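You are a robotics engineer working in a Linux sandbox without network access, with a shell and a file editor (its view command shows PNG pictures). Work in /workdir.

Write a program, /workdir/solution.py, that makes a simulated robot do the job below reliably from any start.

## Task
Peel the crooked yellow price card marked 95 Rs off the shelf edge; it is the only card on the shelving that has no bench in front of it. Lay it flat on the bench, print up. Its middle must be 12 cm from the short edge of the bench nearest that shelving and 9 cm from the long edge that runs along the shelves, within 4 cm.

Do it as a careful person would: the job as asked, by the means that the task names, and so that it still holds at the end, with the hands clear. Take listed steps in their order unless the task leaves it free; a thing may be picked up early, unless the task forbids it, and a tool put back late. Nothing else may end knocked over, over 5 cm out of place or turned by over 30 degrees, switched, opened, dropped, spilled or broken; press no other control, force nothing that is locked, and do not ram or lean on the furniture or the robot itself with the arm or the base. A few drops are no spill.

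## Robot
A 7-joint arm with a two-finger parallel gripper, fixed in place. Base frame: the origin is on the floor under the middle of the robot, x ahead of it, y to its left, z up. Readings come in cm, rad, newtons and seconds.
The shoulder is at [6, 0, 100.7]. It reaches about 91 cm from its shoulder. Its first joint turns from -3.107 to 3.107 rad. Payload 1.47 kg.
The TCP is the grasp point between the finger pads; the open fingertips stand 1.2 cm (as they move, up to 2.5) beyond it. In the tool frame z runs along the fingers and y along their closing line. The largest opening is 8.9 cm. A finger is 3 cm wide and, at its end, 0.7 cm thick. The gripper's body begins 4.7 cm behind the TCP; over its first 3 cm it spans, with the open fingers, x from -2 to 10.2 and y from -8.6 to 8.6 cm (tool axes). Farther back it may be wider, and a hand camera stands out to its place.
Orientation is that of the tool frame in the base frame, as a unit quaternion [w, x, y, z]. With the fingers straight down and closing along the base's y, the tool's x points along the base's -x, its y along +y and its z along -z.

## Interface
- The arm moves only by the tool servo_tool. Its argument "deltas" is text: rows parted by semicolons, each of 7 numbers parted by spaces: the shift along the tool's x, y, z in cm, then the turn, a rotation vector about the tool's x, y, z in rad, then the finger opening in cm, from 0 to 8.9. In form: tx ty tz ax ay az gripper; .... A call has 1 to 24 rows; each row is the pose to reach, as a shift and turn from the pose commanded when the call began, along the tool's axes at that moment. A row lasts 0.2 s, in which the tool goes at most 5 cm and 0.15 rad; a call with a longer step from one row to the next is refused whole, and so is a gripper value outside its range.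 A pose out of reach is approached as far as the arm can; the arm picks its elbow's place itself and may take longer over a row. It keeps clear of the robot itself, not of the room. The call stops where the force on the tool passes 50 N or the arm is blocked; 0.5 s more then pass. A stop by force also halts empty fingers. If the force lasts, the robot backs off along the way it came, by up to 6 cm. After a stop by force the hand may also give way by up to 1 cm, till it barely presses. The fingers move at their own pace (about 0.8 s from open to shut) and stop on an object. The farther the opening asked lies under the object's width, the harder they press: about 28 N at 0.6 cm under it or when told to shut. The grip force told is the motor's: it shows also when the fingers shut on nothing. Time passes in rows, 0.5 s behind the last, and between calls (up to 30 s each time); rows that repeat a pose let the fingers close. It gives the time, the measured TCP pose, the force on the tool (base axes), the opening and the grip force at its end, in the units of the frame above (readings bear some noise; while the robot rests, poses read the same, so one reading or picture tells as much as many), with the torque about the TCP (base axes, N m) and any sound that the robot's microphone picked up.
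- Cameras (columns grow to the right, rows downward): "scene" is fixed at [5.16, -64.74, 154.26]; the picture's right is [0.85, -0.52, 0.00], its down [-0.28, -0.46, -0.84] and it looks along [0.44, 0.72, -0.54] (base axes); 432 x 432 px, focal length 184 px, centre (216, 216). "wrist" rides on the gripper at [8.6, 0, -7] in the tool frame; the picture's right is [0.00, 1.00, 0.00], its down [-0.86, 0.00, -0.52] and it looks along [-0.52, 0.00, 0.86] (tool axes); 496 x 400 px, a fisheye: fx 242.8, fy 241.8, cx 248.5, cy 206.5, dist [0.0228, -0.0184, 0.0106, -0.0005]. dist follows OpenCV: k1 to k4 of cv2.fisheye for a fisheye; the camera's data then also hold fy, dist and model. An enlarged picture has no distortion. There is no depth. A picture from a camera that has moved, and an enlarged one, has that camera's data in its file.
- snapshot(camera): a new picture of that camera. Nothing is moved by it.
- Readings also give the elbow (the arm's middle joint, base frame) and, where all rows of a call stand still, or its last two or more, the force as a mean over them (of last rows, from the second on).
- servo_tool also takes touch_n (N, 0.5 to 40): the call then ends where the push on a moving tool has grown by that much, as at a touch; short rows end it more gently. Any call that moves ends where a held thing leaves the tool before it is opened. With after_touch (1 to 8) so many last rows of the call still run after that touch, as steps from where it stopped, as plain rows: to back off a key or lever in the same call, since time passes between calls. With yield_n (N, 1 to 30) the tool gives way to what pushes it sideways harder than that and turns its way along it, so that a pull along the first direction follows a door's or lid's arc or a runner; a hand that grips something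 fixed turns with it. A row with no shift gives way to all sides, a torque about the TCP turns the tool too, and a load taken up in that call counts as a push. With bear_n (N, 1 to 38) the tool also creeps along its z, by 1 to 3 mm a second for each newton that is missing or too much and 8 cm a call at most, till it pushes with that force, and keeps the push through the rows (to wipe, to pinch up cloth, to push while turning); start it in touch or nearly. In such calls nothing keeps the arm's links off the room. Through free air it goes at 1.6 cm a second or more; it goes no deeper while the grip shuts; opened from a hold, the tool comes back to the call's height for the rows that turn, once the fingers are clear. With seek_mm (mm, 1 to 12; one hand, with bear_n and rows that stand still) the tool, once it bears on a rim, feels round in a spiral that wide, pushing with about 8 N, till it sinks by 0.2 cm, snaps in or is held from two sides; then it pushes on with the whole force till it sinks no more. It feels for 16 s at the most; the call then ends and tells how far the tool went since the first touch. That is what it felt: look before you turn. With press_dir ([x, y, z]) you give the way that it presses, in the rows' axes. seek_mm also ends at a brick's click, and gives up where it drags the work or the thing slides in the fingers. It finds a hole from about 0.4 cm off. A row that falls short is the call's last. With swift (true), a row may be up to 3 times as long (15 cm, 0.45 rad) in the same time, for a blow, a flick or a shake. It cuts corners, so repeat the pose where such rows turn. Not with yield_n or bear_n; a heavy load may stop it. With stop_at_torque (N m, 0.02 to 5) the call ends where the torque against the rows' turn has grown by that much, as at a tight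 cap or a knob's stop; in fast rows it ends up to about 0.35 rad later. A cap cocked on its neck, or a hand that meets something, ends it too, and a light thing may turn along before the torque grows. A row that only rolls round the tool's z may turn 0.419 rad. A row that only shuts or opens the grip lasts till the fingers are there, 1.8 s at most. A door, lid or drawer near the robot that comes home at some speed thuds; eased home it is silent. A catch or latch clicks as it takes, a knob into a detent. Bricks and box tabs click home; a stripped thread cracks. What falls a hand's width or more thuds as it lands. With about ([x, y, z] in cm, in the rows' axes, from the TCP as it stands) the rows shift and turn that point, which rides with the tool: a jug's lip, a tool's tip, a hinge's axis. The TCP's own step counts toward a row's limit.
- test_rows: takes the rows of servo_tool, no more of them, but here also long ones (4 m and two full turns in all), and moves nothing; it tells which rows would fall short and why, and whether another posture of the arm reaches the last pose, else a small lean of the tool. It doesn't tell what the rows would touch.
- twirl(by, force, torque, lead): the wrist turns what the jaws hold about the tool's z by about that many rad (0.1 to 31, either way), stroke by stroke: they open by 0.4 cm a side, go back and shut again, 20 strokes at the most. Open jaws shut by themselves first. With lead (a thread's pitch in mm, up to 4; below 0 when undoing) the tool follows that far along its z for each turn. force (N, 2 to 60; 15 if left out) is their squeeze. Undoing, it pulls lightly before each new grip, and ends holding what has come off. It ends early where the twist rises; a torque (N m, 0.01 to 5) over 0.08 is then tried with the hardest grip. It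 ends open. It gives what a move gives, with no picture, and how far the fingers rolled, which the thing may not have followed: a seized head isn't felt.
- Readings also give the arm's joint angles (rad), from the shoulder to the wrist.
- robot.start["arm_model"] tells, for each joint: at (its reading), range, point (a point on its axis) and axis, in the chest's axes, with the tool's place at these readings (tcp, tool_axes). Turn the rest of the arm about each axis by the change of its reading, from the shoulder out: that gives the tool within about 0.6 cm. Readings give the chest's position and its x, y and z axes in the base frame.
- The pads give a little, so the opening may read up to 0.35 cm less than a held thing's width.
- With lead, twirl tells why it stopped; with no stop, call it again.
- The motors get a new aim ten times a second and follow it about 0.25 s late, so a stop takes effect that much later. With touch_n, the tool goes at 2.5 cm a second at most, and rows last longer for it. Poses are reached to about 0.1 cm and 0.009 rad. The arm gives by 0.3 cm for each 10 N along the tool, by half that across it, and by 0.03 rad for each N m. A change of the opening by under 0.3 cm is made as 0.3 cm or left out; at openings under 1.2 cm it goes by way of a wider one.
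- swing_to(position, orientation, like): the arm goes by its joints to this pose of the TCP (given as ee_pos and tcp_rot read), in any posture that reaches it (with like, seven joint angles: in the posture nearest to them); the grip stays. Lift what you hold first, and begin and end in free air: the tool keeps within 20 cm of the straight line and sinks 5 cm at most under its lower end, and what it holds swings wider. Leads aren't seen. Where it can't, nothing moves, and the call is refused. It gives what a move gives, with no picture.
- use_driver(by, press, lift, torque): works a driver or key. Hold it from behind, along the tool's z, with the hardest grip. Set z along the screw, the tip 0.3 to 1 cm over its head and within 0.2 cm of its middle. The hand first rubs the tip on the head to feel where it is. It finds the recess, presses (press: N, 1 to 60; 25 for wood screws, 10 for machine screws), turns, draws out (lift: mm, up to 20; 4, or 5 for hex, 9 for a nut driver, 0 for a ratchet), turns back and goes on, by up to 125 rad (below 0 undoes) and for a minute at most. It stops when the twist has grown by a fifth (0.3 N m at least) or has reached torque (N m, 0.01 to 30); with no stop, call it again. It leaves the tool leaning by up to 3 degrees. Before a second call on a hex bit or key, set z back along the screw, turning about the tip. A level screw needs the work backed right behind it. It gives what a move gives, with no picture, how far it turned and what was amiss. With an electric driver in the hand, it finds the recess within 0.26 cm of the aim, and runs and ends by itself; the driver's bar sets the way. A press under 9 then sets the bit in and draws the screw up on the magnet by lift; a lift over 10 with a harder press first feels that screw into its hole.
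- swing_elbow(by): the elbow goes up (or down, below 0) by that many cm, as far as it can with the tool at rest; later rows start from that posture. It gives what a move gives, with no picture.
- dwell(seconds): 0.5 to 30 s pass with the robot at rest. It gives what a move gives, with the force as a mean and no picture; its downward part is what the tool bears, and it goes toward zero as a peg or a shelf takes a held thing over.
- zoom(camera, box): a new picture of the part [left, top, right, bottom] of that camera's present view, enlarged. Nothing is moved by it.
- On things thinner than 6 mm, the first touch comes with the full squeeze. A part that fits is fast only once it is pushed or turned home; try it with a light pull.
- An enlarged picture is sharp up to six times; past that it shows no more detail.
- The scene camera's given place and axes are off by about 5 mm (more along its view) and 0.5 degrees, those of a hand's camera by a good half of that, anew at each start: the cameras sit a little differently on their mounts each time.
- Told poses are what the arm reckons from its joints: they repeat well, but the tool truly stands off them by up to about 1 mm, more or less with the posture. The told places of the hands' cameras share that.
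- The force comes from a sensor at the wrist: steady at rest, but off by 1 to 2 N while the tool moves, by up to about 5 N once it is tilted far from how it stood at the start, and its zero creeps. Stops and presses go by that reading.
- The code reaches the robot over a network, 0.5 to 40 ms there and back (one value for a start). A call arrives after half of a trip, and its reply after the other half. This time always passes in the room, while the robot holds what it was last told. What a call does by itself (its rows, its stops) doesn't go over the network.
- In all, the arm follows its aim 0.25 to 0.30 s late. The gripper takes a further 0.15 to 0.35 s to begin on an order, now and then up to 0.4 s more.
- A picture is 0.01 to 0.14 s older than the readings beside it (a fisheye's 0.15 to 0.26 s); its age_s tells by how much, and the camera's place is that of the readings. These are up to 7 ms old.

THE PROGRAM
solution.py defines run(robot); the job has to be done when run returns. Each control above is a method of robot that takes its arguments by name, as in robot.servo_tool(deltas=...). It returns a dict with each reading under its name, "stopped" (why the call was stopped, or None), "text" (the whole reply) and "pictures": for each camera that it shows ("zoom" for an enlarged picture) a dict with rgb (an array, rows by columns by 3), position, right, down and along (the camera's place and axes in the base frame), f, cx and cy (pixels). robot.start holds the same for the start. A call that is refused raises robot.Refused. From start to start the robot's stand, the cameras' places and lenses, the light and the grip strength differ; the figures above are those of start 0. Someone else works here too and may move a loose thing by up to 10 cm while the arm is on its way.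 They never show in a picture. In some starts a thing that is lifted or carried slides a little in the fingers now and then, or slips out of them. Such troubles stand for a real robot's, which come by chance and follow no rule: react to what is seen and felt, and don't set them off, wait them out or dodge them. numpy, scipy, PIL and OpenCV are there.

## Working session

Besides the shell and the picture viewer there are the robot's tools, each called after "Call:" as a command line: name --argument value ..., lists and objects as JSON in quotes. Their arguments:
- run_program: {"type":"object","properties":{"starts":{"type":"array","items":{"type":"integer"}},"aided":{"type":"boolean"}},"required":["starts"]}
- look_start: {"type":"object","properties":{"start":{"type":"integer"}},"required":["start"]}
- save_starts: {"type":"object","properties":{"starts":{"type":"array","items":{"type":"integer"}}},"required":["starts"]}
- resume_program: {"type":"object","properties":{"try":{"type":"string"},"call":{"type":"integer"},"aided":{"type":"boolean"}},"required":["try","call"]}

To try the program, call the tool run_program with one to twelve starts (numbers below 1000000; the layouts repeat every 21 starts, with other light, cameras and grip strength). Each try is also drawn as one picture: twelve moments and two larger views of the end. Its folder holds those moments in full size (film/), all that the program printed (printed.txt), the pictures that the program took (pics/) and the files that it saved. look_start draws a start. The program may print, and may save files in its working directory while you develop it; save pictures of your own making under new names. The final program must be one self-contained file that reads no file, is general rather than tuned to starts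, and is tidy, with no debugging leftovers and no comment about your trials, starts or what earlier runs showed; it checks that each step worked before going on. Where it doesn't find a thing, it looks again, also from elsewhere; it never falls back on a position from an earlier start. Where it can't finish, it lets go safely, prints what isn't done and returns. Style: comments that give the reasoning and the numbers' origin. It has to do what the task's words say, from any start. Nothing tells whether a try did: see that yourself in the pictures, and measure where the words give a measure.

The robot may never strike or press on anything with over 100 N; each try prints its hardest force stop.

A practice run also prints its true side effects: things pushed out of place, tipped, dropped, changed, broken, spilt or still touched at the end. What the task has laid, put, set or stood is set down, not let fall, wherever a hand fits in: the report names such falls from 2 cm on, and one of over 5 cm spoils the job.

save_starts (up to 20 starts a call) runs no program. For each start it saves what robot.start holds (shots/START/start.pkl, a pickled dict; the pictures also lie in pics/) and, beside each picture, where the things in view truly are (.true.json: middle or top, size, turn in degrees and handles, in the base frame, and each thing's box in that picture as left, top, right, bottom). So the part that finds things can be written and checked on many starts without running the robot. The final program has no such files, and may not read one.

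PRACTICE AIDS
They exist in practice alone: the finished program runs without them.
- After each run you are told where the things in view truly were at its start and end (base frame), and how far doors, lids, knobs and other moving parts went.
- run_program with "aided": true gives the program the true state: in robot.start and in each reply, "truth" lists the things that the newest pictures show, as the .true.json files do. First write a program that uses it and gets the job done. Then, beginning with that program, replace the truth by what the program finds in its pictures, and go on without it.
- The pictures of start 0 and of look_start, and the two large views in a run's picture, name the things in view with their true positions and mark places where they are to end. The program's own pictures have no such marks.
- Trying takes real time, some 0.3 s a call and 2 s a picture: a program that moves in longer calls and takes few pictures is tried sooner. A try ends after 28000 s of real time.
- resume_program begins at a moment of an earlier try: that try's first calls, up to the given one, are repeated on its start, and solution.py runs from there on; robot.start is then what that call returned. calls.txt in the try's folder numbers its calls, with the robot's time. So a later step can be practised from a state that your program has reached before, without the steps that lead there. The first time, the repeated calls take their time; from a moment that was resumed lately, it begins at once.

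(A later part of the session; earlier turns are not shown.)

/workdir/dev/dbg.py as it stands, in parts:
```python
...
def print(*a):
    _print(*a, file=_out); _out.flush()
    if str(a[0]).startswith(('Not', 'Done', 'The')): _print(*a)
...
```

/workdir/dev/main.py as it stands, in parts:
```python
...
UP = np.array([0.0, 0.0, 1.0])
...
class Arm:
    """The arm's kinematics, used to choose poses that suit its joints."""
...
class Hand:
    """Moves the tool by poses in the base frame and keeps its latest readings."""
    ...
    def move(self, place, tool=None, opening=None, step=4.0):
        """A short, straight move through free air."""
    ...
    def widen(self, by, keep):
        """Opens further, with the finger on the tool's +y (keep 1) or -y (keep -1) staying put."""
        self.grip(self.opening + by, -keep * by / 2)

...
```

```bash
cd /workdir; cut -c1-330 runs/036_start101/log.txt | tail -28; cat dev/dry.py; cat dev/clear.py
```

```text
move<swing             t51.2 p[ 46.33  28.24 119.18] F[-0.1 -0.1 -0.3] w8.88/0 q[ 0.93  0.31  0.22  1.97 -1.81  2.2  -1.02]  CARD [60.5, 31.3, 125.3] tilt 90 yaw -45.0 tool [-1.62 12.33  9.64]
grip<swing             t53.1 p[ 46.36  28.14 119.15] F[ 0.1  0.2 -0.2] w2.48/0 q[ 0.93  0.31  0.22  1.96 -1.81  2.2  -1.02]  CARD [60.5, 31.3, 125.3] tilt 90 yaw -45.0 tool [-1.72 12.42  9.51]
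CARDFIT 3 [ 60.5   31.38 125.34] x [ 0.62 -0.62  0.47] z [-0.71 -0.71 -0.  ]
move<pinch             t55.9 p[ 54.95  36.94 119.03] F[0.1 0.2 0. ] w2.48/0 q[ 0.94  0.68  0.15  1.43 -1.98  2.09 -1.2 ]  CARD [60.5, 31.3, 125.3] tilt 90 yaw -45.0 tool [-1.82  0.03  9.93]
feel<pinch             t58.4 p[ 58.13  33.84 121.13] F[-0.1 -0.1 -0.4] w2.48/0 q[ 0.88  0.61  0.13  1.47 -2.    2.   -1.2 ]  CARD [60.5, 31.3, 125.3] tilt 90 yaw -45.0 tool [-2.06 -0.09  5.02]
grip<pinch             t60.0 p[ 58.12  33.82 121.15] F[-0.7 -0.7 -0.3] w0.07/24 q[ 0.88  0.61  0.13  1.47 -2.    2.   -1.2 ]  CARD [60.6, 31.3, 125.3] tilt 91 yaw -45.0 tool [-2.01  0.01  5.07]
peel<take_off          t63.7 p[ 56.49  31.68 121.16] F[ 0.3  0.2 -0.2] w0.07/24 q[ 0.84  0.32  0.14  1.87 -2.05  1.81 -0.99]  CARD [59.5, 29.9, 125.3] tilt 90 yaw -30.0 tool [-2.02 -0.02  5.03]
peel<take_off          t67.2 p[ 46.54  21.78 121.17] F[-0.2  0.1 -0.6] w0.07/24 q[ 0.85 -0.1   0.18  2.39 -1.94  1.86 -0.9 ]  CARD [49.6, 20.0, 125.3] tilt 90 yaw -30.0 tool [-2.    0.    5.06]
swing<set_on_edge      t68.8 p[ 52.39  13.41 118.51] F[-0.1 -0.4 -0.2] w0.07/24 q[ 0.74 -0.01  0.06  1.86 -1.22  1.69 -0.35]  CARD [53.9, 8.2, 118.2] tilt 138 yaw -57.0 tool [-2.01 -0.06  5.05]
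swing<set_on_edge      t70.7 p[ 58.24   4.96 115.86] F[-0.1  0.1 -0.2] w0.07/24 q[ 0.47  0.03 -0.16  1.58 -0.53  1.42  0.45]  CARD [57.7, 2.8, 110.9] tilt 114 yaw -58.0 tool [-2.01 -0.03  5.05]
swing<set_on_edge      t72.7 p[ 64.05  -3.48 113.25] F[ 0.   0.2 -0.5] w0.07/23 q[ 0.02 -0.08 -0.09  1.91  0.09  0.72  1.41]  CARD [66.9, -1.4, 109.1] tilt 55 yaw 2.0 tool [-1.98 -0.03  5.08]
swing<set_on_edge      t74.7 p[69.8   2.15 98.29] F[-0.2  0.  -0.3] w0.07/23 q[ 0.07  0.21 -0.04  1.99  0.03  0.33  1.55]  CARD [72.6, 4.3, 94.1] tilt 55 yaw 2.0 tool [-2.04  0.04  5.08]
move<set_on_edge       t76.0 p[69.75  2.06 91.88] F[-0.1 -0.1 -0.1] w0.07/23 q[ 0.07  0.31 -0.04  2.06  0.04  0.15  1.54]  CARD [72.6, 4.2, 87.7] tilt 55 yaw 1.0 tool [-2.06  0.01  5.09]
feel<set_on_edge       t80.2 p[69.82  2.09 88.26] F[-0.2  0.3 -0.4] w0.07/23 q[ 0.07  0.39 -0.03  2.08  0.05  0.07  1.53]  CARD [72.6, 4.2, 84.1] tilt 55 yaw 1.0 tool [-2.03  0.05  5.03]
grip<widen             t81.7 p[70.44  2.08 88.71] F[-0.1  0.  -0.4] w1.48/0 q[ 0.07  0.39 -0.03  2.05  0.05  0.09  1.52]  CARD [72.7, 4.2, 84.1] tilt 56 yaw 3.0 tool [-2.06  0.73  5.11]
grip<widen             t82.6 p[71.03  2.14 89.13] F[ 0.1  0.1 -0.3] w3.00/0 q[ 0.07  0.4  -0.04  2.02  0.05  0.11  1.53]  CARD [72.6, 4.3, 84.1] tilt 56 yaw 3.0 tool [-2.13  1.53  5.05]
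lower_flat<lay_down    t87.0 p[67.48  2.02 83.6 ] F[ 0.1  0.  -0.2] w3.00/0 q[ 0.04  0.45 -0.01  1.99  0.01  0.33  1.57]  CARD [70.7, 4.2, 81.5] tilt 17 yaw 3.0 tool [-2.09 -2.29  3.15]
lower_flat<lay_down    t88.9 p[67.64  2.09 83.65] F[ 0.2 -0.1  1.5] w3.15/3 q[ 0.04  0.48 -0.01  1.88  0.01  0.51  1.56] stopped in row 7: the force on the tool changed by as much a CARD [70.8, 4.3, 81.4] tilt 16 yaw 3.0 tool [-2.08 -2.53  3.03]
grip<widen             t90.3 p[67.34  2.07 83.56] F[ 0.3 -0.1 -0.2] w3.63/0 q[ 0.04  0.48 -0.    1.88  0.01  0.53  1.55]  CARD [70.9, 4.3, 80.0] tilt 0 yaw 3.0 tool [-2.07 -2.64  4.37]
lower_flat<lay_down    t95.7 p[67.89  2.06 82.94] F[ 0.2 -0.2 -0.2] w3.63/0 q[ 0.05  0.71 -0.02  1.41  0.01  1.11  1.58]  CARD [70.9, 4.3, 80.0] tilt 0 yaw 3.0 tool [-2.17 -3.3   2.66]
feel<lower_flat        t97.2 p[67.96  2.07 82.73] F[-0.5 -0.3  1.2] w3.59/0 q[ 0.04  0.72 -0.01  1.4   0.01  1.11  1.57] stopped in row 5: the force on the tool changed by as much a CARD [70.9, 4.3, 80.0] tilt 0 yaw 3.0 tool [-2.15 -3.22  2.46]
grip<widen             t98.7 p[67.59  2.06 82.74] F[ 0.1 -0.2 -0.2] w4.22/0 q[ 0.04  0.71 -0.02  1.42  0.01  1.1   1.57]  CARD [70.9, 4.3, 80.0] tilt 0 yaw 3.0 tool [-2.15 -3.59  2.44]
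grip<widen             t99.6 p[67.24  2.04 82.72] F[ 0.2 -0.2 -0.3] w4.81/0 q[ 0.04  0.7  -0.02  1.44  0.01  1.09  1.57]  CARD [70.9, 4.3, 80.0] tilt 0 yaw 3.0 tool [-2.16 -3.94  2.39]
move<lower_flat        t103.5 p[67.27  2.03 88.64] F[-0.3 -0.3 -0.5] w4.81/0 q[ 0.05  0.63 -0.02  1.37  0.01  1.23  1.57]  CARD [70.9, 4.3, 80.0] tilt 0 yaw 3.0 tool [-2.17 -4.42  8.29]
swing<lying_card       t104.7 p[ 63.03   1.62 102.02] F[ 0.2 -0.2 -0.1] w4.81/0 q[ 0.05  0.25 -0.03  1.6   0.01  1.21  1.53]  CARD [70.9, 4.3, 80.0] tilt 0 yaw 3.0 tool [-2.23 -6.07 22.63]
grip<swing             t106.5 p[ 63.04   1.6  102.  ] F[ 0.2 -0.2 -0.3] w8.88/0 q[ 0.05  0.25 -0.03  1.6   0.01  1.21  1.53]  CARD [70.9, 4.3, 80.0] tilt 0 yaw 3.0 tool [-2.21 -6.09 22.61]
CARDFIT 1 [70.75  4.45 79.9 ] x [ 1.    0.05 -0.01] z [ 0.01 -0.    1.  ]
Done: the card lies flat and print up, 0.3 cm from its place.
import sys; sys.path.insert(0, 'dev')
from paths import *
UP = M.UP
def go(name, q, q1, c, tgt=None):
    err = '' if tgt is None else ' err %.2f %.3f' % (np.linalg.norm(A.pose(q1)[0] - tgt[0]), np.linalg.norm(M.turn_between(A.pose(q1)[1], tgt[1])))
    print('%-8s' % name, q1, clear(q, q1, c), err); return q1
def look(eye, target, a, b): return A.looking(eye, target, M.posture((eye + target) / 2, a, 1, b))
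for c in ([57, 27.8, 125.3], [64.1, 34.8, 125.3]):
    c = np.array(c); print(c)
    x = M.unit([0.62, -0.63, 0.47]); z = -n; x = M.unit(x - z * (x @ z)); card = M.Card(c, np.column_stack([x, np.cross(z, x), z]))
    q = np.array([0.7, -0.17, 0, 1.5, 0, 1.7, -2.44]); 
    for b in ([0, 40, -40, 80, 0] if '-a' in sys.argv else [0]):
        ahead = np.array([np.cos(np.radians(b)), np.sin(np.radians(b)), 0]); eye = M.SHOULDER + 26 * ahead + 34 * UP
        q = go('surv%d' % b, q, look(eye, eye + 40 * ahead - 17 * UP, -0.5, -2.2), c)
    foot = M.level(c)
    sets = [(((-6, 28), (8, 22), (22, 34)), u)]
    if '-a' in sys.argv: sets += [(((-6, 28), (8, 22), (22, 34)), -u), (((0, 32), (12, 20), (26, 28)), u), (((0, 32), (12, 20), (26, 28)), -u)]
    for places, al in sets:
        target = foot + 15 * al - 15 * n + 80 * UP
        for a, b in places:
            eye = foot + a * al - b * n + 128 * UP
            if np.linalg.norm(M.level(eye - M.SHOULDER)) > 20: q = go('bench', q, look(eye, target, 0, -1.6), c)
    goal = c + [10.2, -27.1, -45.3]; spot = goal - 4 * n; tool = M.tool_frame(-UP, -u); above = spot + 28 * UP - 8 * M.heading_to(spot)
    q = go('above', q, A.reaching(above, tool, M.posture(above, 0, 1.5, -2.2)), c, (above, tool))
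    for off, roll in (((-9, -26, 5), -0.5), ((-16, -19, -2), -1.2)):
        q = go('view', q, look(c + np.array(off) @ [u, n, UP], c, roll, -2.8 - roll), c)
    p, t = M.stand_off(card); q = go('standoff', q, A.reaching(p, t, M.posture(p, -1.9, 2.2, -1.1)), c, (p, t))
    p, t = M.pinch_pose(card); q = go('pinch', q, servo(q, p, t), c, (p, t))
    T = M.turn_by(np.radians(15) * UP); pv = c + 7 * u; p, t = pv + T @ (p - pv) - 10 * n, T @ t; q = go('peel', q, servo(q, p, t), c, (p, t))
    h = M.heading_to(goal); far = goal + 4.4 * h + 2 * np.cross(h, UP); t = M.pitched(h, 55); p = far - 9.85 * t[:, 2] + .2 * UP
    for st in (p + 25 * UP - 8 * n, p + 10 * UP):
        q1 = A.reaching(st, t, M.posture(far, 0, .6, np.pi / 2))
        print('   card-shelf', min((c - (lambda P: P[0] + P[1] @ [a, 0, 10])(A.pose(q + (q1 - q) * s))) @ n for s in np.linspace(0, 1, 30) for a in (-5.6, 1.6)).round(1))
        q = go('carry', q, q1, c, (st, t))
    q = go('set', q, servo(q, p, t), c, (p, t))
    p, t = goal + np.array([-4, -2, 8.6]), M.pitched(h, 95); q = go('left', q, servo(q, p, t), c)
    for off in ((-8, 2, 22), (-4, 2, 13), (-12, -4, 30)):
        p = goal + np.array(off) @ [h, np.cross(h, UP), UP]; t = M.pitched(h, 85); q = go('check', q, A.reaching(p, t, M.posture(goal, 0, 1, np.pi / 2)), c, (p, t))
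import sys,glob,re,pickle; sys.path.insert(0,'dev')
from lib import *
arm=Arm(pickle.load(open('shots/0/start.pkl','rb')))
u=unit([1,-1,0]); n=unit([1,1,0])
for d in sorted(glob.glob('runs/%s_start*'%sys.argv[1]),key=lambda s:int(s.split('start')[1])):
    L=open(d+'/log.txt').read().splitlines()
    c=[np.array(re.search(r'\[(.*?)\]',l)[1].split(),float) for l in L if l.startswith('CARDFIT') and not l.startswith('CARDFIT 1')]
    if not c: continue
    c=c[0]; bot=c+[-14.9,-45.1,0]; Q=[(l.split()[0],np.array(re.search(r'q\[(.*?)\]',l)[1].split(),float)) for l in L if ' q[' in l]
    best={'arm-shelf':(99,''),'arm-bottle':(99,''),'cam-shelf':(99,''),'hand-bottle':(99,''),'box-shelf':(99,'')}
    for (a,q0),(b,q1) in zip(Q[1:],Q[2:]):
        for t in np.linspace(0,1,5):
            p,R,P,_=arm.fk(q0+(q1-q0)*t)
            pts=np.vstack([np.linspace(P[3],P[5],12),np.linspace(P[5],P[6],4),np.linspace(P[6],p-R[:,2]*14,4)])
            cam=p+np.array([[11,0,-7],[11,0,-14]])@R.T; box=p+np.array([[-7,3,-15],[-7,-3,-15],[0,6,-7],[0,-6,-7]])@R.T
            def db(x): return np.hypot(np.linalg.norm(x[:,:2]-bot[:2],axis=1),np.maximum(0,x[:,2]-104)).min()
            for k,v in (('arm-shelf',((c-pts)@n).min()),('arm-bottle',db(pts)),('cam-shelf',((c-cam)@n).min()),('box-shelf',((c-box)@n).min()),('hand-bottle',db(np.vstack([cam,box,p+R[:,2]*2])))):
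                if v<best[k][0]: best[k]=(v,b[:14])
    print(d[9:],' '.join('%s %.1f %s;'%(k,*v) for k,v in best.items()))
```

```bash
cd /workdir; cat > dev/xr.py <<'EOF'

# resume helper
import pickle as _p2
_ai = Arm.__init__
def _init(s, st):
    _ai(s, _p2.load(open('/workdir/shots/1/start.pkl', 'rb')))
Arm.__init__ = _init
EOF
cat > dev/x9.py <<'EOF'
def _run(robot):
    hand = Hand(robot); hand.opening = 0
    print([ (t['name'], t['centre']) for t in robot.start.get('truth', [])])
    hand.widen(1.5, keep=1)
    hand.widen(1.5, keep=1)
EOF
cat dev/main.py dev/dbg.py dev/xr.py dev/x9.py > solution.py; sed -n 378,456p dev/main.py; cut -c1-330 runs/034_start210/log.txt | grep -A4 'feel<set_on'
```

```text
def card_from(sights):
    """The card's pose from one or more sights, fitted together with the camera's errors."""
    pic, quad, _ = sights[-1]
    lens = np.array([[pic['f'], 0, pic['cx']], [0, pic['f'], pic['cy']], [0, 0, 1]])
    _, rotvec, offset = cv2.solvePnP(CORNERS, quad, lens, None, flags=cv2.SOLVEPNP_IPPE)
    camera = np.column_stack([pic['right'], pic['down'], pic['along']])
    centre, axes = pic['position'] + camera @ offset.ravel(), camera @ turn_by(rotvec.ravel())

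    def residual(x):
        corners = centre + x[:3] + CORNERS @ (turn_by(x[3:6]) @ axes).T
        shift, tilt, strays = x[6:9], x[9:12], x[12:].reshape(-1, 3)
        # Each term is divided by its expected size. By the robot's description the mount is off
        # by about 0.25 cm and 0.005 rad, and each told pose by up to 0.1 cm; corners by 0.7 px.
        terms = [shift / 0.25, tilt / 0.005, strays.ravel() / 0.06]
        for (pic, quad, tool), stray in zip(sights, strays):
            eye = pic['position'] + tool @ shift + stray
            seen = project(pic, pic['position'] + (corners - eye) @ turn_by(tool @ tilt))
            terms.append((seen - quad).ravel() / 0.7)
        return np.concatenate(terms)
    x = least_squares(residual, np.zeros(12 + 3 * len(sights)), x_scale='jac').x
    return Card(centre + x[:3], turn_by(x[3:6]) @ axes)


def shelf_axes(card):
    """The directions to the right along the shelf and into it, from a card on its edge."""
    inward = -unit(level(card.axes[:, 2]))
    return np.cross(inward, UP), inward


# ---------------------------------------------------------------- seeing the bench

def corner_likeness(pic, along, inward, slopes):
    """The log of how much each line of sight looks like the bench's back corner.

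    The picture is redrawn as a plan, on a level plane one unit below the camera. There the
    corner has a straight edge running out from the shelves, another running along them, and a
    plain surface between the two.
    """
    plane = slopes[None, :, None] * along + slopes[:, None, None] * inward - UP
    pixels = project(pic, pic['position'] + plane)
    seen = ((pixels[..., 1] > 3) & (pixels[..., 1] < FREE_ROWS)
            & (np.linalg.norm(pixels - [pic['cx'], pic['cy']], axis=2) < pic['f']))
    # The log makes contrast independent of the light; tanh keeps glints from dominating.
    plan = sample(np.log(np.float32(pic['rgb']).mean(2) + 15), pixels)
    d_inward, d_along = (np.float32(np.tanh(gradient / 0.2) * seen)
                         for gradient in np.gradient(cv2.GaussianBlur(plan, (0, 0), 1.2)))
    span, margin = 60, 8  # plan pixels: about 15 cm and 2 cm on a bench 50 cm below
    short_edge = np.abs(cv2.blur(d_along, (1, span), anchor=(0, span - 1)))
    long_edge = np.abs(cv2.blur(d_inward, (span, 1), anchor=(0, 0)))
    busy = np.float32(np.where(seen, np.hypot(d_inward, d_along), 0.2))
    inner = span - margin
    busy = np.roll(cv2.blur(busy, (inner, inner), anchor=(0, inner - 1)), (margin, -margin), (0, 1))
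    # The small constants stand for the camera's grain.
    return np.log(np.sqrt((short_edge + 0.02) * (long_edge + 0.02)) / (busy + 0.05))


def bench_corner(pics, card, along, inward):
    """The point near the card that looks most like the corner in all pictures, and how much."""
    step = 0.005
    slopes = np.arange(-1.3, 1.3, step)
    sideways, depths = np.arange(-30, 50, 0.25), np.arange(-20, 8, 0.25)
    heights = np.arange(*BENCH_HEIGHTS, 0.5)
    score = np.zeros((len(heights), len(depths), len(sideways)), np.float32)
    for pic in pics:
        likeness = corner_likeness(pic, along, inward, slopes)
        eye = pic['position'] - card.centre
        grid = np.stack(np.meshgrid(sideways - eye @ along, depths - eye @ inward), -1)
        for k, height in enumerate(heights):
            pixels = (grid / (pic['position'][2] - height) - slopes[0]) / step
            score[k] += sample(likeness, pixels, outside=-2)
    k, j, i = np.unravel_index(score.argmax(), score.shape)
    corner = level(card.centre) + sideways[i] * along + depths[j] * inward + heights[k] * UP
    return corner, np.exp(score[k, j, i] / len(pics))


def find_bench(hand, card):
    """The bench's back corner nearest the card and the way it runs from there, or None."""
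    right, inward = shelf_axes(card)
    foot = level(card.centre)
```

Call:
resume_program --try "036_start210" --call 59 --aided true

```text
start 210: the program crashed; ended at 79 s after 0 calls; force stops 0; side effects: card end is still touched; card end doesn't lie flat; picture: runs/037_start210/film.png
truly, at the start (base frame, cm): price card middle [57.0, 27.8, 125.3], turned -45.0 degrees; pricing bench top top [97.6, -50.9, 80.0], turned -45.0 degrees; spray bottle trigger middle [38.8, -15.8, 102.5], turned to -0.0 degrees (shut 0.0, open 20.0); spray bottle middle [42.1, -17.3, 93.5], turned -25.0 degrees; sponge middle [53.0, -27.6, 81.6]; hand wash pouch middle [90.7, 6.9, 103.1], turned -43.0 degrees; blank price card middle [85.0, -21.0, 84.4], turned -45.0 degrees; card block middle [81.3, -24.7, 81.3], turned -45.0 degrees; price card middle [88.7, -3.9, 125.5], turned -45.0 degrees; price card middle [93.3, -8.5, 86.8], turned -45.0 degrees
truly, at the end (base frame, cm): price card middle [68.9, 0.7, 84.1], turned 0.0 degrees; hand wash pouch middle [90.7, 6.9, 103.1], turned -43.0 degrees; blank price card middle [85.0, -21.0, 84.4], turned -45.0 degrees; price card middle [93.3, -8.5, 86.8], turned -45.0 degrees; price card middle [81.5, -24.5, 84.4], turned -45.0 degrees; spray bottle middle [42.1, -17.3, 93.5], turned -25.0 degrees; card block middle [81.3, -24.7, 81.3], turned -45.0 degrees; sponge middle [53.0, -27.6, 81.6]; price card middle [88.7, -3.9, 125.5], turned -45.0 degrees
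truly, parts that move: spray bottle trigger turns from 0 (shut) to 20 (open) degrees: -0 at the start, -0 to -0 on the way, -0 at the end
Traceback (most recent call last):
  File "solution.py", line 749, in run
    try: _run(robot)
         ~~~~^^^^^^^
  File "solution.py", line 767, in _run
    print([ (t['name'], t['centre']) for t in robot.start.get('truth', [])])
                        ~^^^^^^^^^^
KeyError: 'centre'
```

```bash
cd /workdir; cat > dev/x9.py <<'EOF'
def _run(robot):
    hand = Hand(robot); hand.opening = 0
    for t in robot.start.get('truth', []):
        if 'card' in t['name']: print(t)
    hand.widen(1.5, keep=1)
    hand.widen(1.5, keep=1)
EOF
cat dev/main.py dev/dbg.py dev/xr.py dev/x9.py > solution.py
```

```text
(no output)
```

Call:
resume_program --try "036_start210" --call 59 --aided true

```text
start 210: the program ran to its end; ended at 82 s after 2 calls; force stops 0; side effects: card end is still touched; card end doesn't lie flat; picture: runs/038_start210/film.png
truly, at the start (base frame, cm): price card middle [57.0, 27.8, 125.3], turned -45.0 degrees; pricing bench top top [97.6, -50.9, 80.0], turned -45.0 degrees; spray bottle trigger middle [38.8, -15.8, 102.5], turned to -0.0 degrees (shut 0.0, open 20.0); spray bottle middle [42.1, -17.3, 93.5], turned -25.0 degrees; sponge middle [53.0, -27.6, 81.6]; hand wash pouch middle [90.7, 6.9, 103.1], turned -43.0 degrees; blank price card middle [85.0, -21.0, 84.4], turned -45.0 degrees; card block middle [81.3, -24.7, 81.3], turned -45.0 degrees; price card middle [88.7, -3.9, 125.5], turned -45.0 degrees; price card middle [93.3, -8.5, 86.8], turned -45.0 degrees
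truly, at the end (base frame, cm): price card middle [69.4, 0.6, 83.8], turned 1.0 degrees; hand wash pouch middle [90.7, 6.9, 103.1], turned -43.0 degrees; blank price card middle [85.0, -21.0, 84.4], turned -45.0 degrees; price card middle [93.3, -8.5, 86.8], turned -45.0 degrees; price card middle [81.5, -24.5, 84.4], turned -45.0 degrees; card block middle [81.3, -24.7, 81.3], turned -45.0 degrees; spray bottle middle [42.1, -17.3, 93.5], turned -25.0 degrees; sponge middle [53.0, -27.6, 81.6]; stock card middle [68.6, -41.7, 80.0], turned -45.0 degrees; price card middle [88.7, -3.9, 125.5], turned -45.0 degrees; hand wash pouch middle [109.8, -13.1, 103.1], turned -50.0 degrees
truly, parts that move: spray bottle trigger turns from 0 (shut) to 20 (open) degrees: -0 at the start, -0 to -0 on the way, -0 at the end
```

```bash
cd /workdir; cut -c1-330 runs/038_start210/log.txt
```

```text
run<<module>           t79.4 p[65.98 -1.17 88.18] F[-0.3  0.1  0.3] w0.07/22 q[-0.01  0.29 -0.01  2.23  0.01  0.01  1.57]  CARD [68.9, 0.7, 84.1] tilt 55 yaw 0.0 tool [-1.93 -0.02  5.  ]
{'name': 'price card', 'centre': [68.9, 0.7, 84.1], 'size': [9.8, 7.2, 0.1], 'yaw': 0.0, 'tilt': 55, 'foot_top_z': [80.0, 88.1]}
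{'name': 'blank price card', 'centre': [85.0, -21.0, 84.4], 'size': [9.8, 7.2, 0.1], 'yaw': -45.0, 'tilt': 86, 'foot_top_z': [80.8, 88.0]}
{'name': 'price card', 'centre': [93.3, -8.5, 86.8], 'size': [9.8, 7.2, 0.1], 'yaw': -45.0, 'tilt': 90, 'foot_top_z': [82.0, 91.6]}
{'name': 'price card', 'centre': [81.5, -24.5, 84.4], 'size': [9.8, 7.2, 0.1], 'yaw': -45.0, 'tilt': 86, 'foot_top_z': [80.8, 88.0]}
{'name': 'card block', 'centre': [81.3, -24.7, 81.3], 'size': [11.6, 15.0, 2.6], 'yaw': -45.0, 'tilt': 0, 'foot_top_z': [80.0, 82.6]}
{'name': 'stock card', 'centre': [68.6, -41.7, 80.0], 'size': [12.7, 7.6, 0.1], 'yaw': -45.0, 'tilt': 0, 'foot_top_z': [80.0, 80.1]}
{'name': 'price card', 'centre': [88.7, -3.9, 125.5], 'size': [9.8, 7.2, 0.1], 'yaw': -45.0, 'tilt': 90, 'foot_top_z': [119.7, 131.3]}
grip<widen             t80.9 p[66.6  -1.25 88.65] F[-0.6  0.1  0.1] w1.48/0 q[-0.02  0.29 -0.    2.21  0.01  0.03  1.56]  CARD [69.5, 0.6, 83.9] tilt 51 yaw 1.0 tool [-1.9   0.38  5.53]
grip<widen             t81.9 p[67.16 -1.21 89.1 ] F[-0.4  0.   0.1] w2.99/0 q[-0.01  0.3  -0.01  2.18  0.01  0.05  1.56]  CARD [69.4, 0.6, 83.8] tilt 51 yaw 1.0 tool [-1.85  1.24  5.61]
```

```bash
cd /workdir; for f in runs/0[23]*/log.txt; do a=$(grep -A2 'feel<set_on' $f | tail -3 | grep -o 'CARD.*' | sed 's/CARD //' | tr '\n' '|'); [ -n "$a" ] && echo "${f:5:16} $a"; done | cut -c1-230 | tail -50
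```

```text
021_start13/log. [76.4, 8.5, 84.2] tilt 55 yaw 6.0 tool [-2.1   0.05  4.99]|[76.7, 8.5, 84.1] tilt 54 yaw 1.0 tool [-1.96  0.6   5.26]|[76.7, 8.4, 84.1] tilt 54 yaw 1.0 tool [-1.95  1.34  5.26]|
021_start15/log. [68.4, 0.8, 84.2] tilt 55 yaw 0.0 tool [-1.88  0.05  4.92]|[68.5, 0.7, 84.2] tilt 57 yaw -1.0 tool [-1.81  0.74  4.99]|[68.4, 0.7, 84.2] tilt 58 yaw 1.0 tool [-1.83  1.57  4.91]|
021_start16/log. [76.2, 8.3, 84.1] tilt 55 yaw 4.0 tool [-1.95  0.08  5.05]|[76.3, 8.3, 84.1] tilt 55 yaw 4.0 tool [-1.98  0.78  5.12]|[76.2, 8.3, 84.1] tilt 56 yaw 5.0 tool [-1.99  1.62  5.13]|
021_start19/log. [72.1, 4.8, 84.1] tilt 55 yaw 3.0 tool [-2.06  0.08  5.02]|[72.5, 4.7, 84.1] tilt 54 yaw -2.0 tool [-1.92  0.52  5.28]|[72.5, 4.7, 84.1] tilt 54 yaw -2.0 tool [-1.93  1.28  5.24]|
021_start21/log. [69.1, 1.8, 84.3] tilt 55 yaw 1.0 tool [-1.97  0.01  4.82]|[69.2, 1.7, 84.1] tilt 55 yaw -2.0 tool [-1.87  0.78  5.07]|[69.1, 1.7, 84.2] tilt 56 yaw -1.0 tool [-1.87  1.5   4.9 ]|
021_start22/log. [75.9, 8.5, 84.3] tilt 55 yaw 8.0 tool [-2.14 -0.04  4.78]|[75.9, 8.5, 84.2] tilt 58 yaw 10.0 tool [-2.14  0.75  4.88]|[75.9, 8.5, 84.2] tilt 58 yaw 11.0 tool [-2.17  1.5   4.87]|
021_start24/log. [68.2, 0.9, 84.1] tilt 55 yaw -2.0 tool [-1.98  0.07  5.07]|[68.3, 0.9, 84.2] tilt 56 yaw -3.0 tool [-2.07  0.74  5.14]|[68.2, 0.9, 84.1] tilt 56 yaw -1.0 tool [-2.08  1.57  5.04]|
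021_start25/log. [77.0, 9.6, 84.2] tilt 55 yaw 7.0 tool [-2.17  0.02  4.97]|[77.0, 9.7, 84.1] tilt 57 yaw 7.0 tool [-2.18  0.83  5.04]|[76.9, 9.6, 84.2] tilt 58 yaw 8.0 tool [-2.14  1.52  4.96]|
022_start13/log. [76.8, 8.8, 84.2] tilt 55 yaw 7.0 tool [-2.09 -0.01  4.87]|[76.9, 8.8, 84.1] tilt 55 yaw 5.0 tool [-2.09  0.7   5.  ]|[76.8, 8.8, 84.2] tilt 57 yaw 6.0 tool [-2.09  1.53  4.95]|
022_start16/log. [76.1, 8.4, 84.3] tilt 55 yaw 6.0 tool [-1.95  0.09  4.9 ]|[76.0, 8.5, 84.2] tilt 58 yaw 7.0 tool [-1.97  0.96  4.94]|[76.0, 8.5, 84.2] tilt 58 yaw 8.0 tool [-2.    1.72  4.94]|
022_start18/log. [75.8, 8.1, 84.1] tilt 55 yaw 6.0 tool [-1.96 -0.13  5.02]|[75.9, 8.1, 84.0] tilt 55 yaw 6.0 tool [-2.01  0.57  5.15]|[75.8, 8.1, 84.0] tilt 55 yaw 7.0 tool [-2.04  1.36  5.12]|
022_start26/log. [72.4, 5.3, 84.3] tilt 55 yaw 4.0 tool [-2.07 -0.06  4.9 ]|[72.6, 5.2, 84.1] tilt 56 yaw 2.0 tool [-2.03  0.68  5.16]|[72.5, 5.2, 84.1] tilt 56 yaw 3.0 tool [-2.01  1.46  5.06]|
022_start27/log. [68.2, 1.1, 84.5] tilt 55 yaw 1.0 tool [-2.01 -0.13  4.75]|[68.2, 1.0, 84.3] tilt 58 yaw -4.0 tool [-1.9   0.79  4.99]|[68.2, 1.0, 84.3] tilt 59 yaw -3.0 tool [-1.86  1.54  4.94]|
022_start28/log. [75.5, 8.3, 84.2] tilt 55 yaw 2.0 tool [-1.77 -0.01  4.92]|[75.6, 8.3, 84.1] tilt 54 yaw 2.0 tool [-1.83  0.65  5.07]|[75.5, 8.5, 84.1] tilt 56 yaw 6.0 tool [-1.98  1.49  4.98]|
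023_start13/log. [73.4, 4.5, 84.2] tilt 55 yaw 4.0 tool [-2.13 -0.03  4.88]|[73.4, 4.4, 84.2] tilt 57 yaw 3.0 tool [-2.06  0.74  4.9 ]|[73.3, 4.4, 84.2] tilt 58 yaw 4.0 tool [-2.06  1.55  4.85]|
023_start26/log. [69.5, 0.8, 84.4] tilt 55 yaw -14.0 tool [-1.61 -0.07  5.61]|[69.7, 0.7, 84.4] tilt 54 yaw -16.0 tool [-1.53  0.51  5.74]|[69.6, 0.7, 84.4] tilt 54 yaw -15.0 tool [-1.61  1.32  5.67]|
026_start26/log. [72.8, 5.4, 84.1] tilt 55 yaw 3.0 tool [-2.2  -0.11  5.04]|[72.9, 5.4, 84.0] tilt 54 yaw 4.0 tool [-2.22  0.59  5.16]|[72.8, 5.4, 84.0] tilt 55 yaw 5.0 tool [-2.2   1.43  5.07]|
026_start27/log. [68.7, 1.3, 84.2] tilt 55 yaw 0.0 tool [-1.99  0.02  4.96]|[68.6, 1.4, 84.2] tilt 58 yaw 2.0 tool [-2.08  0.88  4.96]|[68.6, 1.4, 84.2] tilt 58 yaw 2.0 tool [-2.11  1.6   4.95]|
028_start1005/lo [75.4, 7.1, 84.2] tilt 55 yaw 5.0 tool [-1.65 -0.12  5.06]|[75.4, 7.2, 84.1] tilt 56 yaw 6.0 tool [-1.73  0.67  5.15]|[75.3, 7.2, 84.1] tilt 56 yaw 5.0 tool [-1.7   1.47  5.1 ]|
028_start102/log [76.1, 8.7, 84.2] tilt 55 yaw 7.0 tool [-1.97 -0.09  4.88]|[76.2, 8.7, 84.1] tilt 55 yaw 4.0 tool [-1.94  0.67  5.06]|[76.1, 8.7, 84.2] tilt 57 yaw 6.0 tool [-1.98  1.43  4.92]|
036_start1005/lo [75.5, 7.2, 84.2] tilt 55 yaw 3.0 tool [-1.84 -0.12  4.99]|[75.5, 7.2, 84.1] tilt 57 yaw 4.0 tool [-1.85  0.72  5.1 ]|[75.4, 7.2, 84.2] tilt 57 yaw 5.0 tool [-1.84  1.5   4.96]|
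036_start101/log [72.6, 4.2, 84.1] tilt 55 yaw 1.0 tool [-2.03  0.05  5.03]|[72.7, 4.2, 84.1] tilt 56 yaw 3.0 tool [-2.06  0.73  5.11]|[72.6, 4.3, 84.1] tilt 56 yaw 3.0 tool [-2.13  1.53  5.05]|
036_start210/log [68.9, 0.6, 84.1] tilt 55 yaw 0.0 tool [-1.92 -0.05  5.04]|[70.9, 0.3, 80.0] tilt 0 yaw 5.0 tool [-1.61  1.48  9.53]|[70.9, 0.3, 80.0] tilt 0 yaw 5.0 tool [-1.66  2.17  9.53]|
```

```bash
cd /workdir; cat > dev/x9.py <<'EOF'
def _run(robot):
    hand = Hand(robot); hand.opening = 0
    hand.widen(1.5, keep=1)
    hand.widen(1.5, keep=1)
    for _ in range(6):
        hand.move(hand.place - 0.5 * hand.tool[:, 2], step=0.25)
    for _ in range(3):
        hand.move(hand.place + 1 * UP, step=0.25)
EOF
cat dev/main.py dev/dbg.py dev/xr.py dev/x9.py > solution.py; grep -n 'servo\|swing' runs/036_start101/calls.txt | tail -20 | head -8; grep -c . runs/036_start101/calls.txt
```

```text
51:51 63.7 s servo_tool
52:52 67.2 s servo_tool
53:53 68.8 s swing_to
54:54 70.7 s swing_to
55:55 72.7 s swing_to
56:56 74.7 s swing_to
57:57 76.0 s servo_tool
58:58 80.2 s servo_tool
73
```

Call:
resume_program --try "036_start210" --call 59 --aided true

```text
start 210: the program ran to its end; ended at 92 s after 11 calls; force stops 0; side effects: none; picture: runs/039_start210/film.png
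truly, at the start (base frame, cm): price card middle [57.0, 27.8, 125.3], turned -45.0 degrees; pricing bench top top [97.6, -50.9, 80.0], turned -45.0 degrees; spray bottle trigger middle [38.8, -15.8, 102.5], turned to -0.0 degrees (shut 0.0, open 20.0); spray bottle middle [42.1, -17.3, 93.5], turned -25.0 degrees; sponge middle [53.0, -27.6, 81.6]; hand wash pouch middle [90.7, 6.9, 103.1], turned -43.0 degrees; blank price card middle [85.0, -21.0, 84.4], turned -45.0 degrees; card block middle [81.3, -24.7, 81.3], turned -45.0 degrees; price card middle [88.7, -3.9, 125.5], turned -45.0 degrees; price card middle [93.3, -8.5, 86.8], turned -45.0 degrees
truly, at the end (base frame, cm): price card middle [67.8, 0.6, 80.0], turned 1.0 degrees; hand wash pouch middle [90.7, 6.9, 103.1], turned -43.0 degrees; spray bottle middle [42.1, -17.3, 93.5], turned -25.0 degrees; blank price card middle [85.0, -21.0, 84.4], turned -45.0 degrees; price card middle [93.3, -8.5, 86.8], turned -45.0 degrees; price card middle [81.5, -24.5, 84.4], turned -45.0 degrees; card block middle [81.3, -24.7, 81.3], turned -45.0 degrees; price card middle [78.0, -28.1, 84.4], turned -45.0 degrees; sponge middle [53.0, -27.6, 81.6]; price card middle [88.7, -3.9, 125.5], turned -45.0 degrees; stock card middle [68.6, -41.7, 80.0], turned -45.0 degrees
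truly, parts that move: spray bottle trigger turns from 0 (shut) to 20 (open) degrees: -0 at the start, -0 to -0 on the way, -0 at the end
```

```bash
cd /workdir; cut -c1-330 runs/039_start210/log.txt
```

```text
run<<module>           t79.4 p[65.98 -1.17 88.18] F[-0.3  0.1  0.3] w0.07/22 q[-0.01  0.29 -0.01  2.23  0.01  0.01  1.57]  CARD [68.9, 0.7, 84.1] tilt 55 yaw 0.0 tool [-1.93 -0.02  5.  ]
grip<widen             t80.9 p[66.6  -1.25 88.66] F[-0.4 -0.3  0. ] w1.48/0 q[-0.02  0.29 -0.    2.21  0.01  0.03  1.56]  CARD [69.4, 0.6, 83.9] tilt 52 yaw 1.0 tool [-1.9   0.47  5.48]
grip<widen             t81.9 p[67.18 -1.22 89.11] F[-0.3  0.1  0. ] w2.99/0 q[-0.01  0.3  -0.01  2.18  0.01  0.05  1.56]  CARD [69.4, 0.6, 83.9] tilt 52 yaw 1.0 tool [-1.86  1.2   5.52]
move<run               t82.9 p[66.9  -1.19 89.5 ] F[-0.5 -0.3  0.5] w2.99/0 q[-0.01  0.28 -0.01  2.19  0.01  0.06  1.56]  CARD [69.4, 0.6, 83.9] tilt 52 yaw 1.0 tool [-1.84  1.2   6.  ]
move<run               t83.9 p[66.62 -1.23 89.85] F[-0.3 -0.1  0.1] w2.99/0 q[-0.01  0.27 -0.01  2.2   0.01  0.07  1.56]  CARD [69.4, 0.6, 83.9] tilt 52 yaw 1.0 tool [-1.89  1.16  6.45]
move<run               t84.8 p[66.35 -1.22 90.36] F[-0.3 -0.1  0. ] w2.99/0 q[-0.01  0.25 -0.01  2.21  0.01  0.07  1.56]  CARD [69.4, 0.6, 83.9] tilt 52 yaw 1.0 tool [-1.88  1.24  7.02]
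move<run               t85.8 p[66.07 -1.22 90.72] F[-0.2 -0.2  0.1] w2.99/0 q[-0.01  0.23 -0.01  2.22  0.01  0.08  1.56]  CARD [67.8, 0.6, 80.0] tilt 0 yaw 1.0 tool [-1.85  4.77  9.75]
move<run               t86.8 p[65.78 -1.19 91.07] F[-0.5 -0.2  0. ] w2.99/0 q[-0.01  0.22 -0.01  2.23  0.01  0.09  1.56]  CARD [67.8, 0.6, 80.0] tilt 0 yaw 1.0 tool [-1.83  4.73 10.2 ]
move<run               t87.7 p[65.47 -1.23 91.55] F[-0.4 -0.2  0. ] w2.99/0 q[-0.01  0.2  -0.01  2.24  0.01  0.1   1.56]  CARD [67.8, 0.6, 80.0] tilt 0 yaw 1.0 tool [-1.87  4.76 10.77]
move<run               t89.3 p[65.45 -1.23 92.53] F[-0.4  0.1 -0.1] w2.99/0 q[-0.01  0.18 -0.01  2.23  0.01  0.12  1.56]  CARD [67.8, 0.6, 80.0] tilt 0 yaw 1.0 tool [-1.87  5.3  11.59]
move<run               t90.9 p[65.49 -1.22 93.56] F[-0.5  0.  -0.2] w2.99/0 q[-0.01  0.16 -0.01  2.22  0.01  0.15  1.56]  CARD [67.8, 0.6, 80.0] tilt 0 yaw 1.0 tool [-1.86  5.93 12.41]
move<run               t92.5 p[65.5  -1.19 94.6 ] F[-0.6 -0.1 -0.1] w2.99/0 q[-0.01  0.14 -0.02  2.21  0.01  0.18  1.56]  CARD [67.8, 0.6, 80.0] tilt 0 yaw 1.0 tool [-1.83  6.53 13.25]
```

Call:
resume_program --try "036_start101" --call 58 --aided true

```text
start 101: the program ran to its end; ended at 94 s after 11 calls; force stops 0; side effects: card end is still touched; card end doesn't lie flat; picture: runs/040_start101/film.png
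truly, at the start (base frame, cm): price card middle [60.5, 31.3, 125.3], turned -45.0 degrees; pricing bench top top [101.1, -47.3, 80.0], turned -45.0 degrees; spray bottle trigger middle [42.3, -12.2, 102.5], turned to -0.0 degrees (shut 0.0, open 20.0); spray bottle middle [45.6, -13.8, 93.5], turned -25.0 degrees; sponge middle [56.6, -24.0, 81.6]; price card middle [81.5, -24.5, 84.4], turned -45.0 degrees; price card middle [85.0, -21.0, 84.4], turned -45.0 degrees; card block middle [84.9, -21.2, 81.3], turned -45.0 degrees; blank price card middle [88.6, -17.5, 84.4], turned -45.0 degrees; stock card middle [72.1, -38.2, 80.0], turned -45.0 degrees
truly, at the end (base frame, cm): price card middle [70.4, 2.1, 87.7], turned -69.0 degrees; pricing bench top top [101.1, -47.3, 80.0], turned -45.0 degrees; hand wash pouch middle [94.3, 10.4, 103.1], turned -43.0 degrees; spray bottle middle [45.6, -13.8, 93.5], turned -25.0 degrees; blank price card middle [88.6, -17.5, 84.4], turned -45.0 degrees; price card middle [96.8, -5.0, 86.8], turned -45.0 degrees; price card middle [85.0, -21.0, 84.4], turned -45.0 degrees; card block middle [84.9, -21.2, 81.3], turned -45.0 degrees; sponge middle [56.6, -24.0, 81.6]
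truly, parts that move: spray bottle trigger turns from 0 (shut) to 20 (open) degrees: -0 at the start, -0 to -0 on the way, -0 at the end
```

```bash
cd /workdir; cut -c1-330 runs/040_start101/log.txt
```

```text
run<<module>           t79.9 p[69.93  2.14 88.16] F[-0.1  0.   0. ] w0.07/23 q[ 0.05  0.39 -0.02  2.07  0.04  0.07  1.54] stopped in row 18: the force on the tool changed by as much  CARD [72.7, 4.2, 84.0] tilt 55 yaw 2.0 tool [-1.96  0.07  5.04]
grip<widen             t81.4 p[70.41  2.14 88.6 ] F[ 0.   0.1 -0.3] w1.48/0 q[ 0.07  0.4  -0.03  2.05  0.04  0.08  1.54]  CARD [73.2, 4.0, 84.0] tilt 54 yaw -6.0 tool [-1.78  0.33  5.4 ]
grip<widen             t82.8 p[71.1   2.22 89.  ] F[ 0.   0.  -0.4] w3.00/0 q[ 0.07  0.41 -0.03  2.02  0.04  0.1   1.54]  CARD [73.3, 4.0, 84.0] tilt 54 yaw -7.0 tool [-1.71  1.04  5.38]
move<run               t84.0 p[70.82  2.13 89.47] F[ 0.   0.1 -0.4] w3.00/0 q[ 0.07  0.39 -0.03  2.03  0.04  0.11  1.54]  CARD [72.9, 3.8, 84.2] tilt 54 yaw -11.0 tool [-1.61  1.3   5.53]
move<run               t85.1 p[70.51  2.17 89.83] F[ 0.   0.1 -0.4] w3.00/0 q[ 0.07  0.37 -0.03  2.04  0.04  0.11  1.54]  CARD [72.6, 3.7, 84.4] tilt 54 yaw -15.0 tool [-1.47  1.38  5.67]
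move<run               t86.2 p[70.23  2.19 90.25] F[ 0.1  0.3 -0.4] w3.00/0 q[ 0.07  0.36 -0.04  2.05  0.04  0.12  1.55]  CARD [72.3, 3.5, 84.6] tilt 56 yaw -20.0 tool [-1.25  1.53  5.83]
move<run               t87.4 p[69.92  2.09 90.69] F[ 0.2  0.  -0.4] w3.00/0 q[ 0.07  0.34 -0.04  2.06  0.04  0.13  1.54]  CARD [71.9, 3.3, 84.9] tilt 59 yaw -26.0 tool [-1.15  1.69  5.89]
move<run               t88.5 p[69.66  2.12 91.09] F[ 0.2  0.  -0.4] w3.00/0 q[ 0.07  0.33 -0.04  2.07  0.04  0.13  1.55]  CARD [71.6, 3.1, 85.1] tilt 61 yaw -33.0 tool [-0.92  1.84  6.03]
move<run               t89.7 p[69.31  2.17 91.48] F[ 0.1  0.  -0.4] w3.00/0 q[ 0.08  0.31 -0.04  2.08  0.03  0.14  1.55]  CARD [71.2, 2.9, 85.3] tilt 63 yaw -39.0 tool [-0.7   2.    6.15]
move<run               t91.2 p[69.34  2.16 92.49] F[ 0.2  0.1 -0.5] w3.00/0 q[ 0.08  0.29 -0.04  2.08  0.03  0.16  1.55]  CARD [70.6, 2.5, 85.8] tilt 74 yaw -61.0 tool [-0.31  2.82  6.2 ]
move<run               t92.7 p[69.34  2.12 93.52] F[ 0.5 -0.1 -0.3] w3.00/0 q[ 0.08  0.27 -0.05  2.07  0.03  0.19  1.55]  CARD [70.3, 2.2, 86.7] tilt 78 yaw -70.0 tool [-0.06  3.15  6.13]
move<run               t94.3 p[69.37  2.12 94.52] F[ 0.3  0.2 -0.3] w3.00/0 q[ 0.08  0.26 -0.05  2.06  0.03  0.21  1.55]  CARD [70.4, 2.1, 87.7] tilt 77 yaw -69.0 tool [0.04 3.09 6.16]
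```

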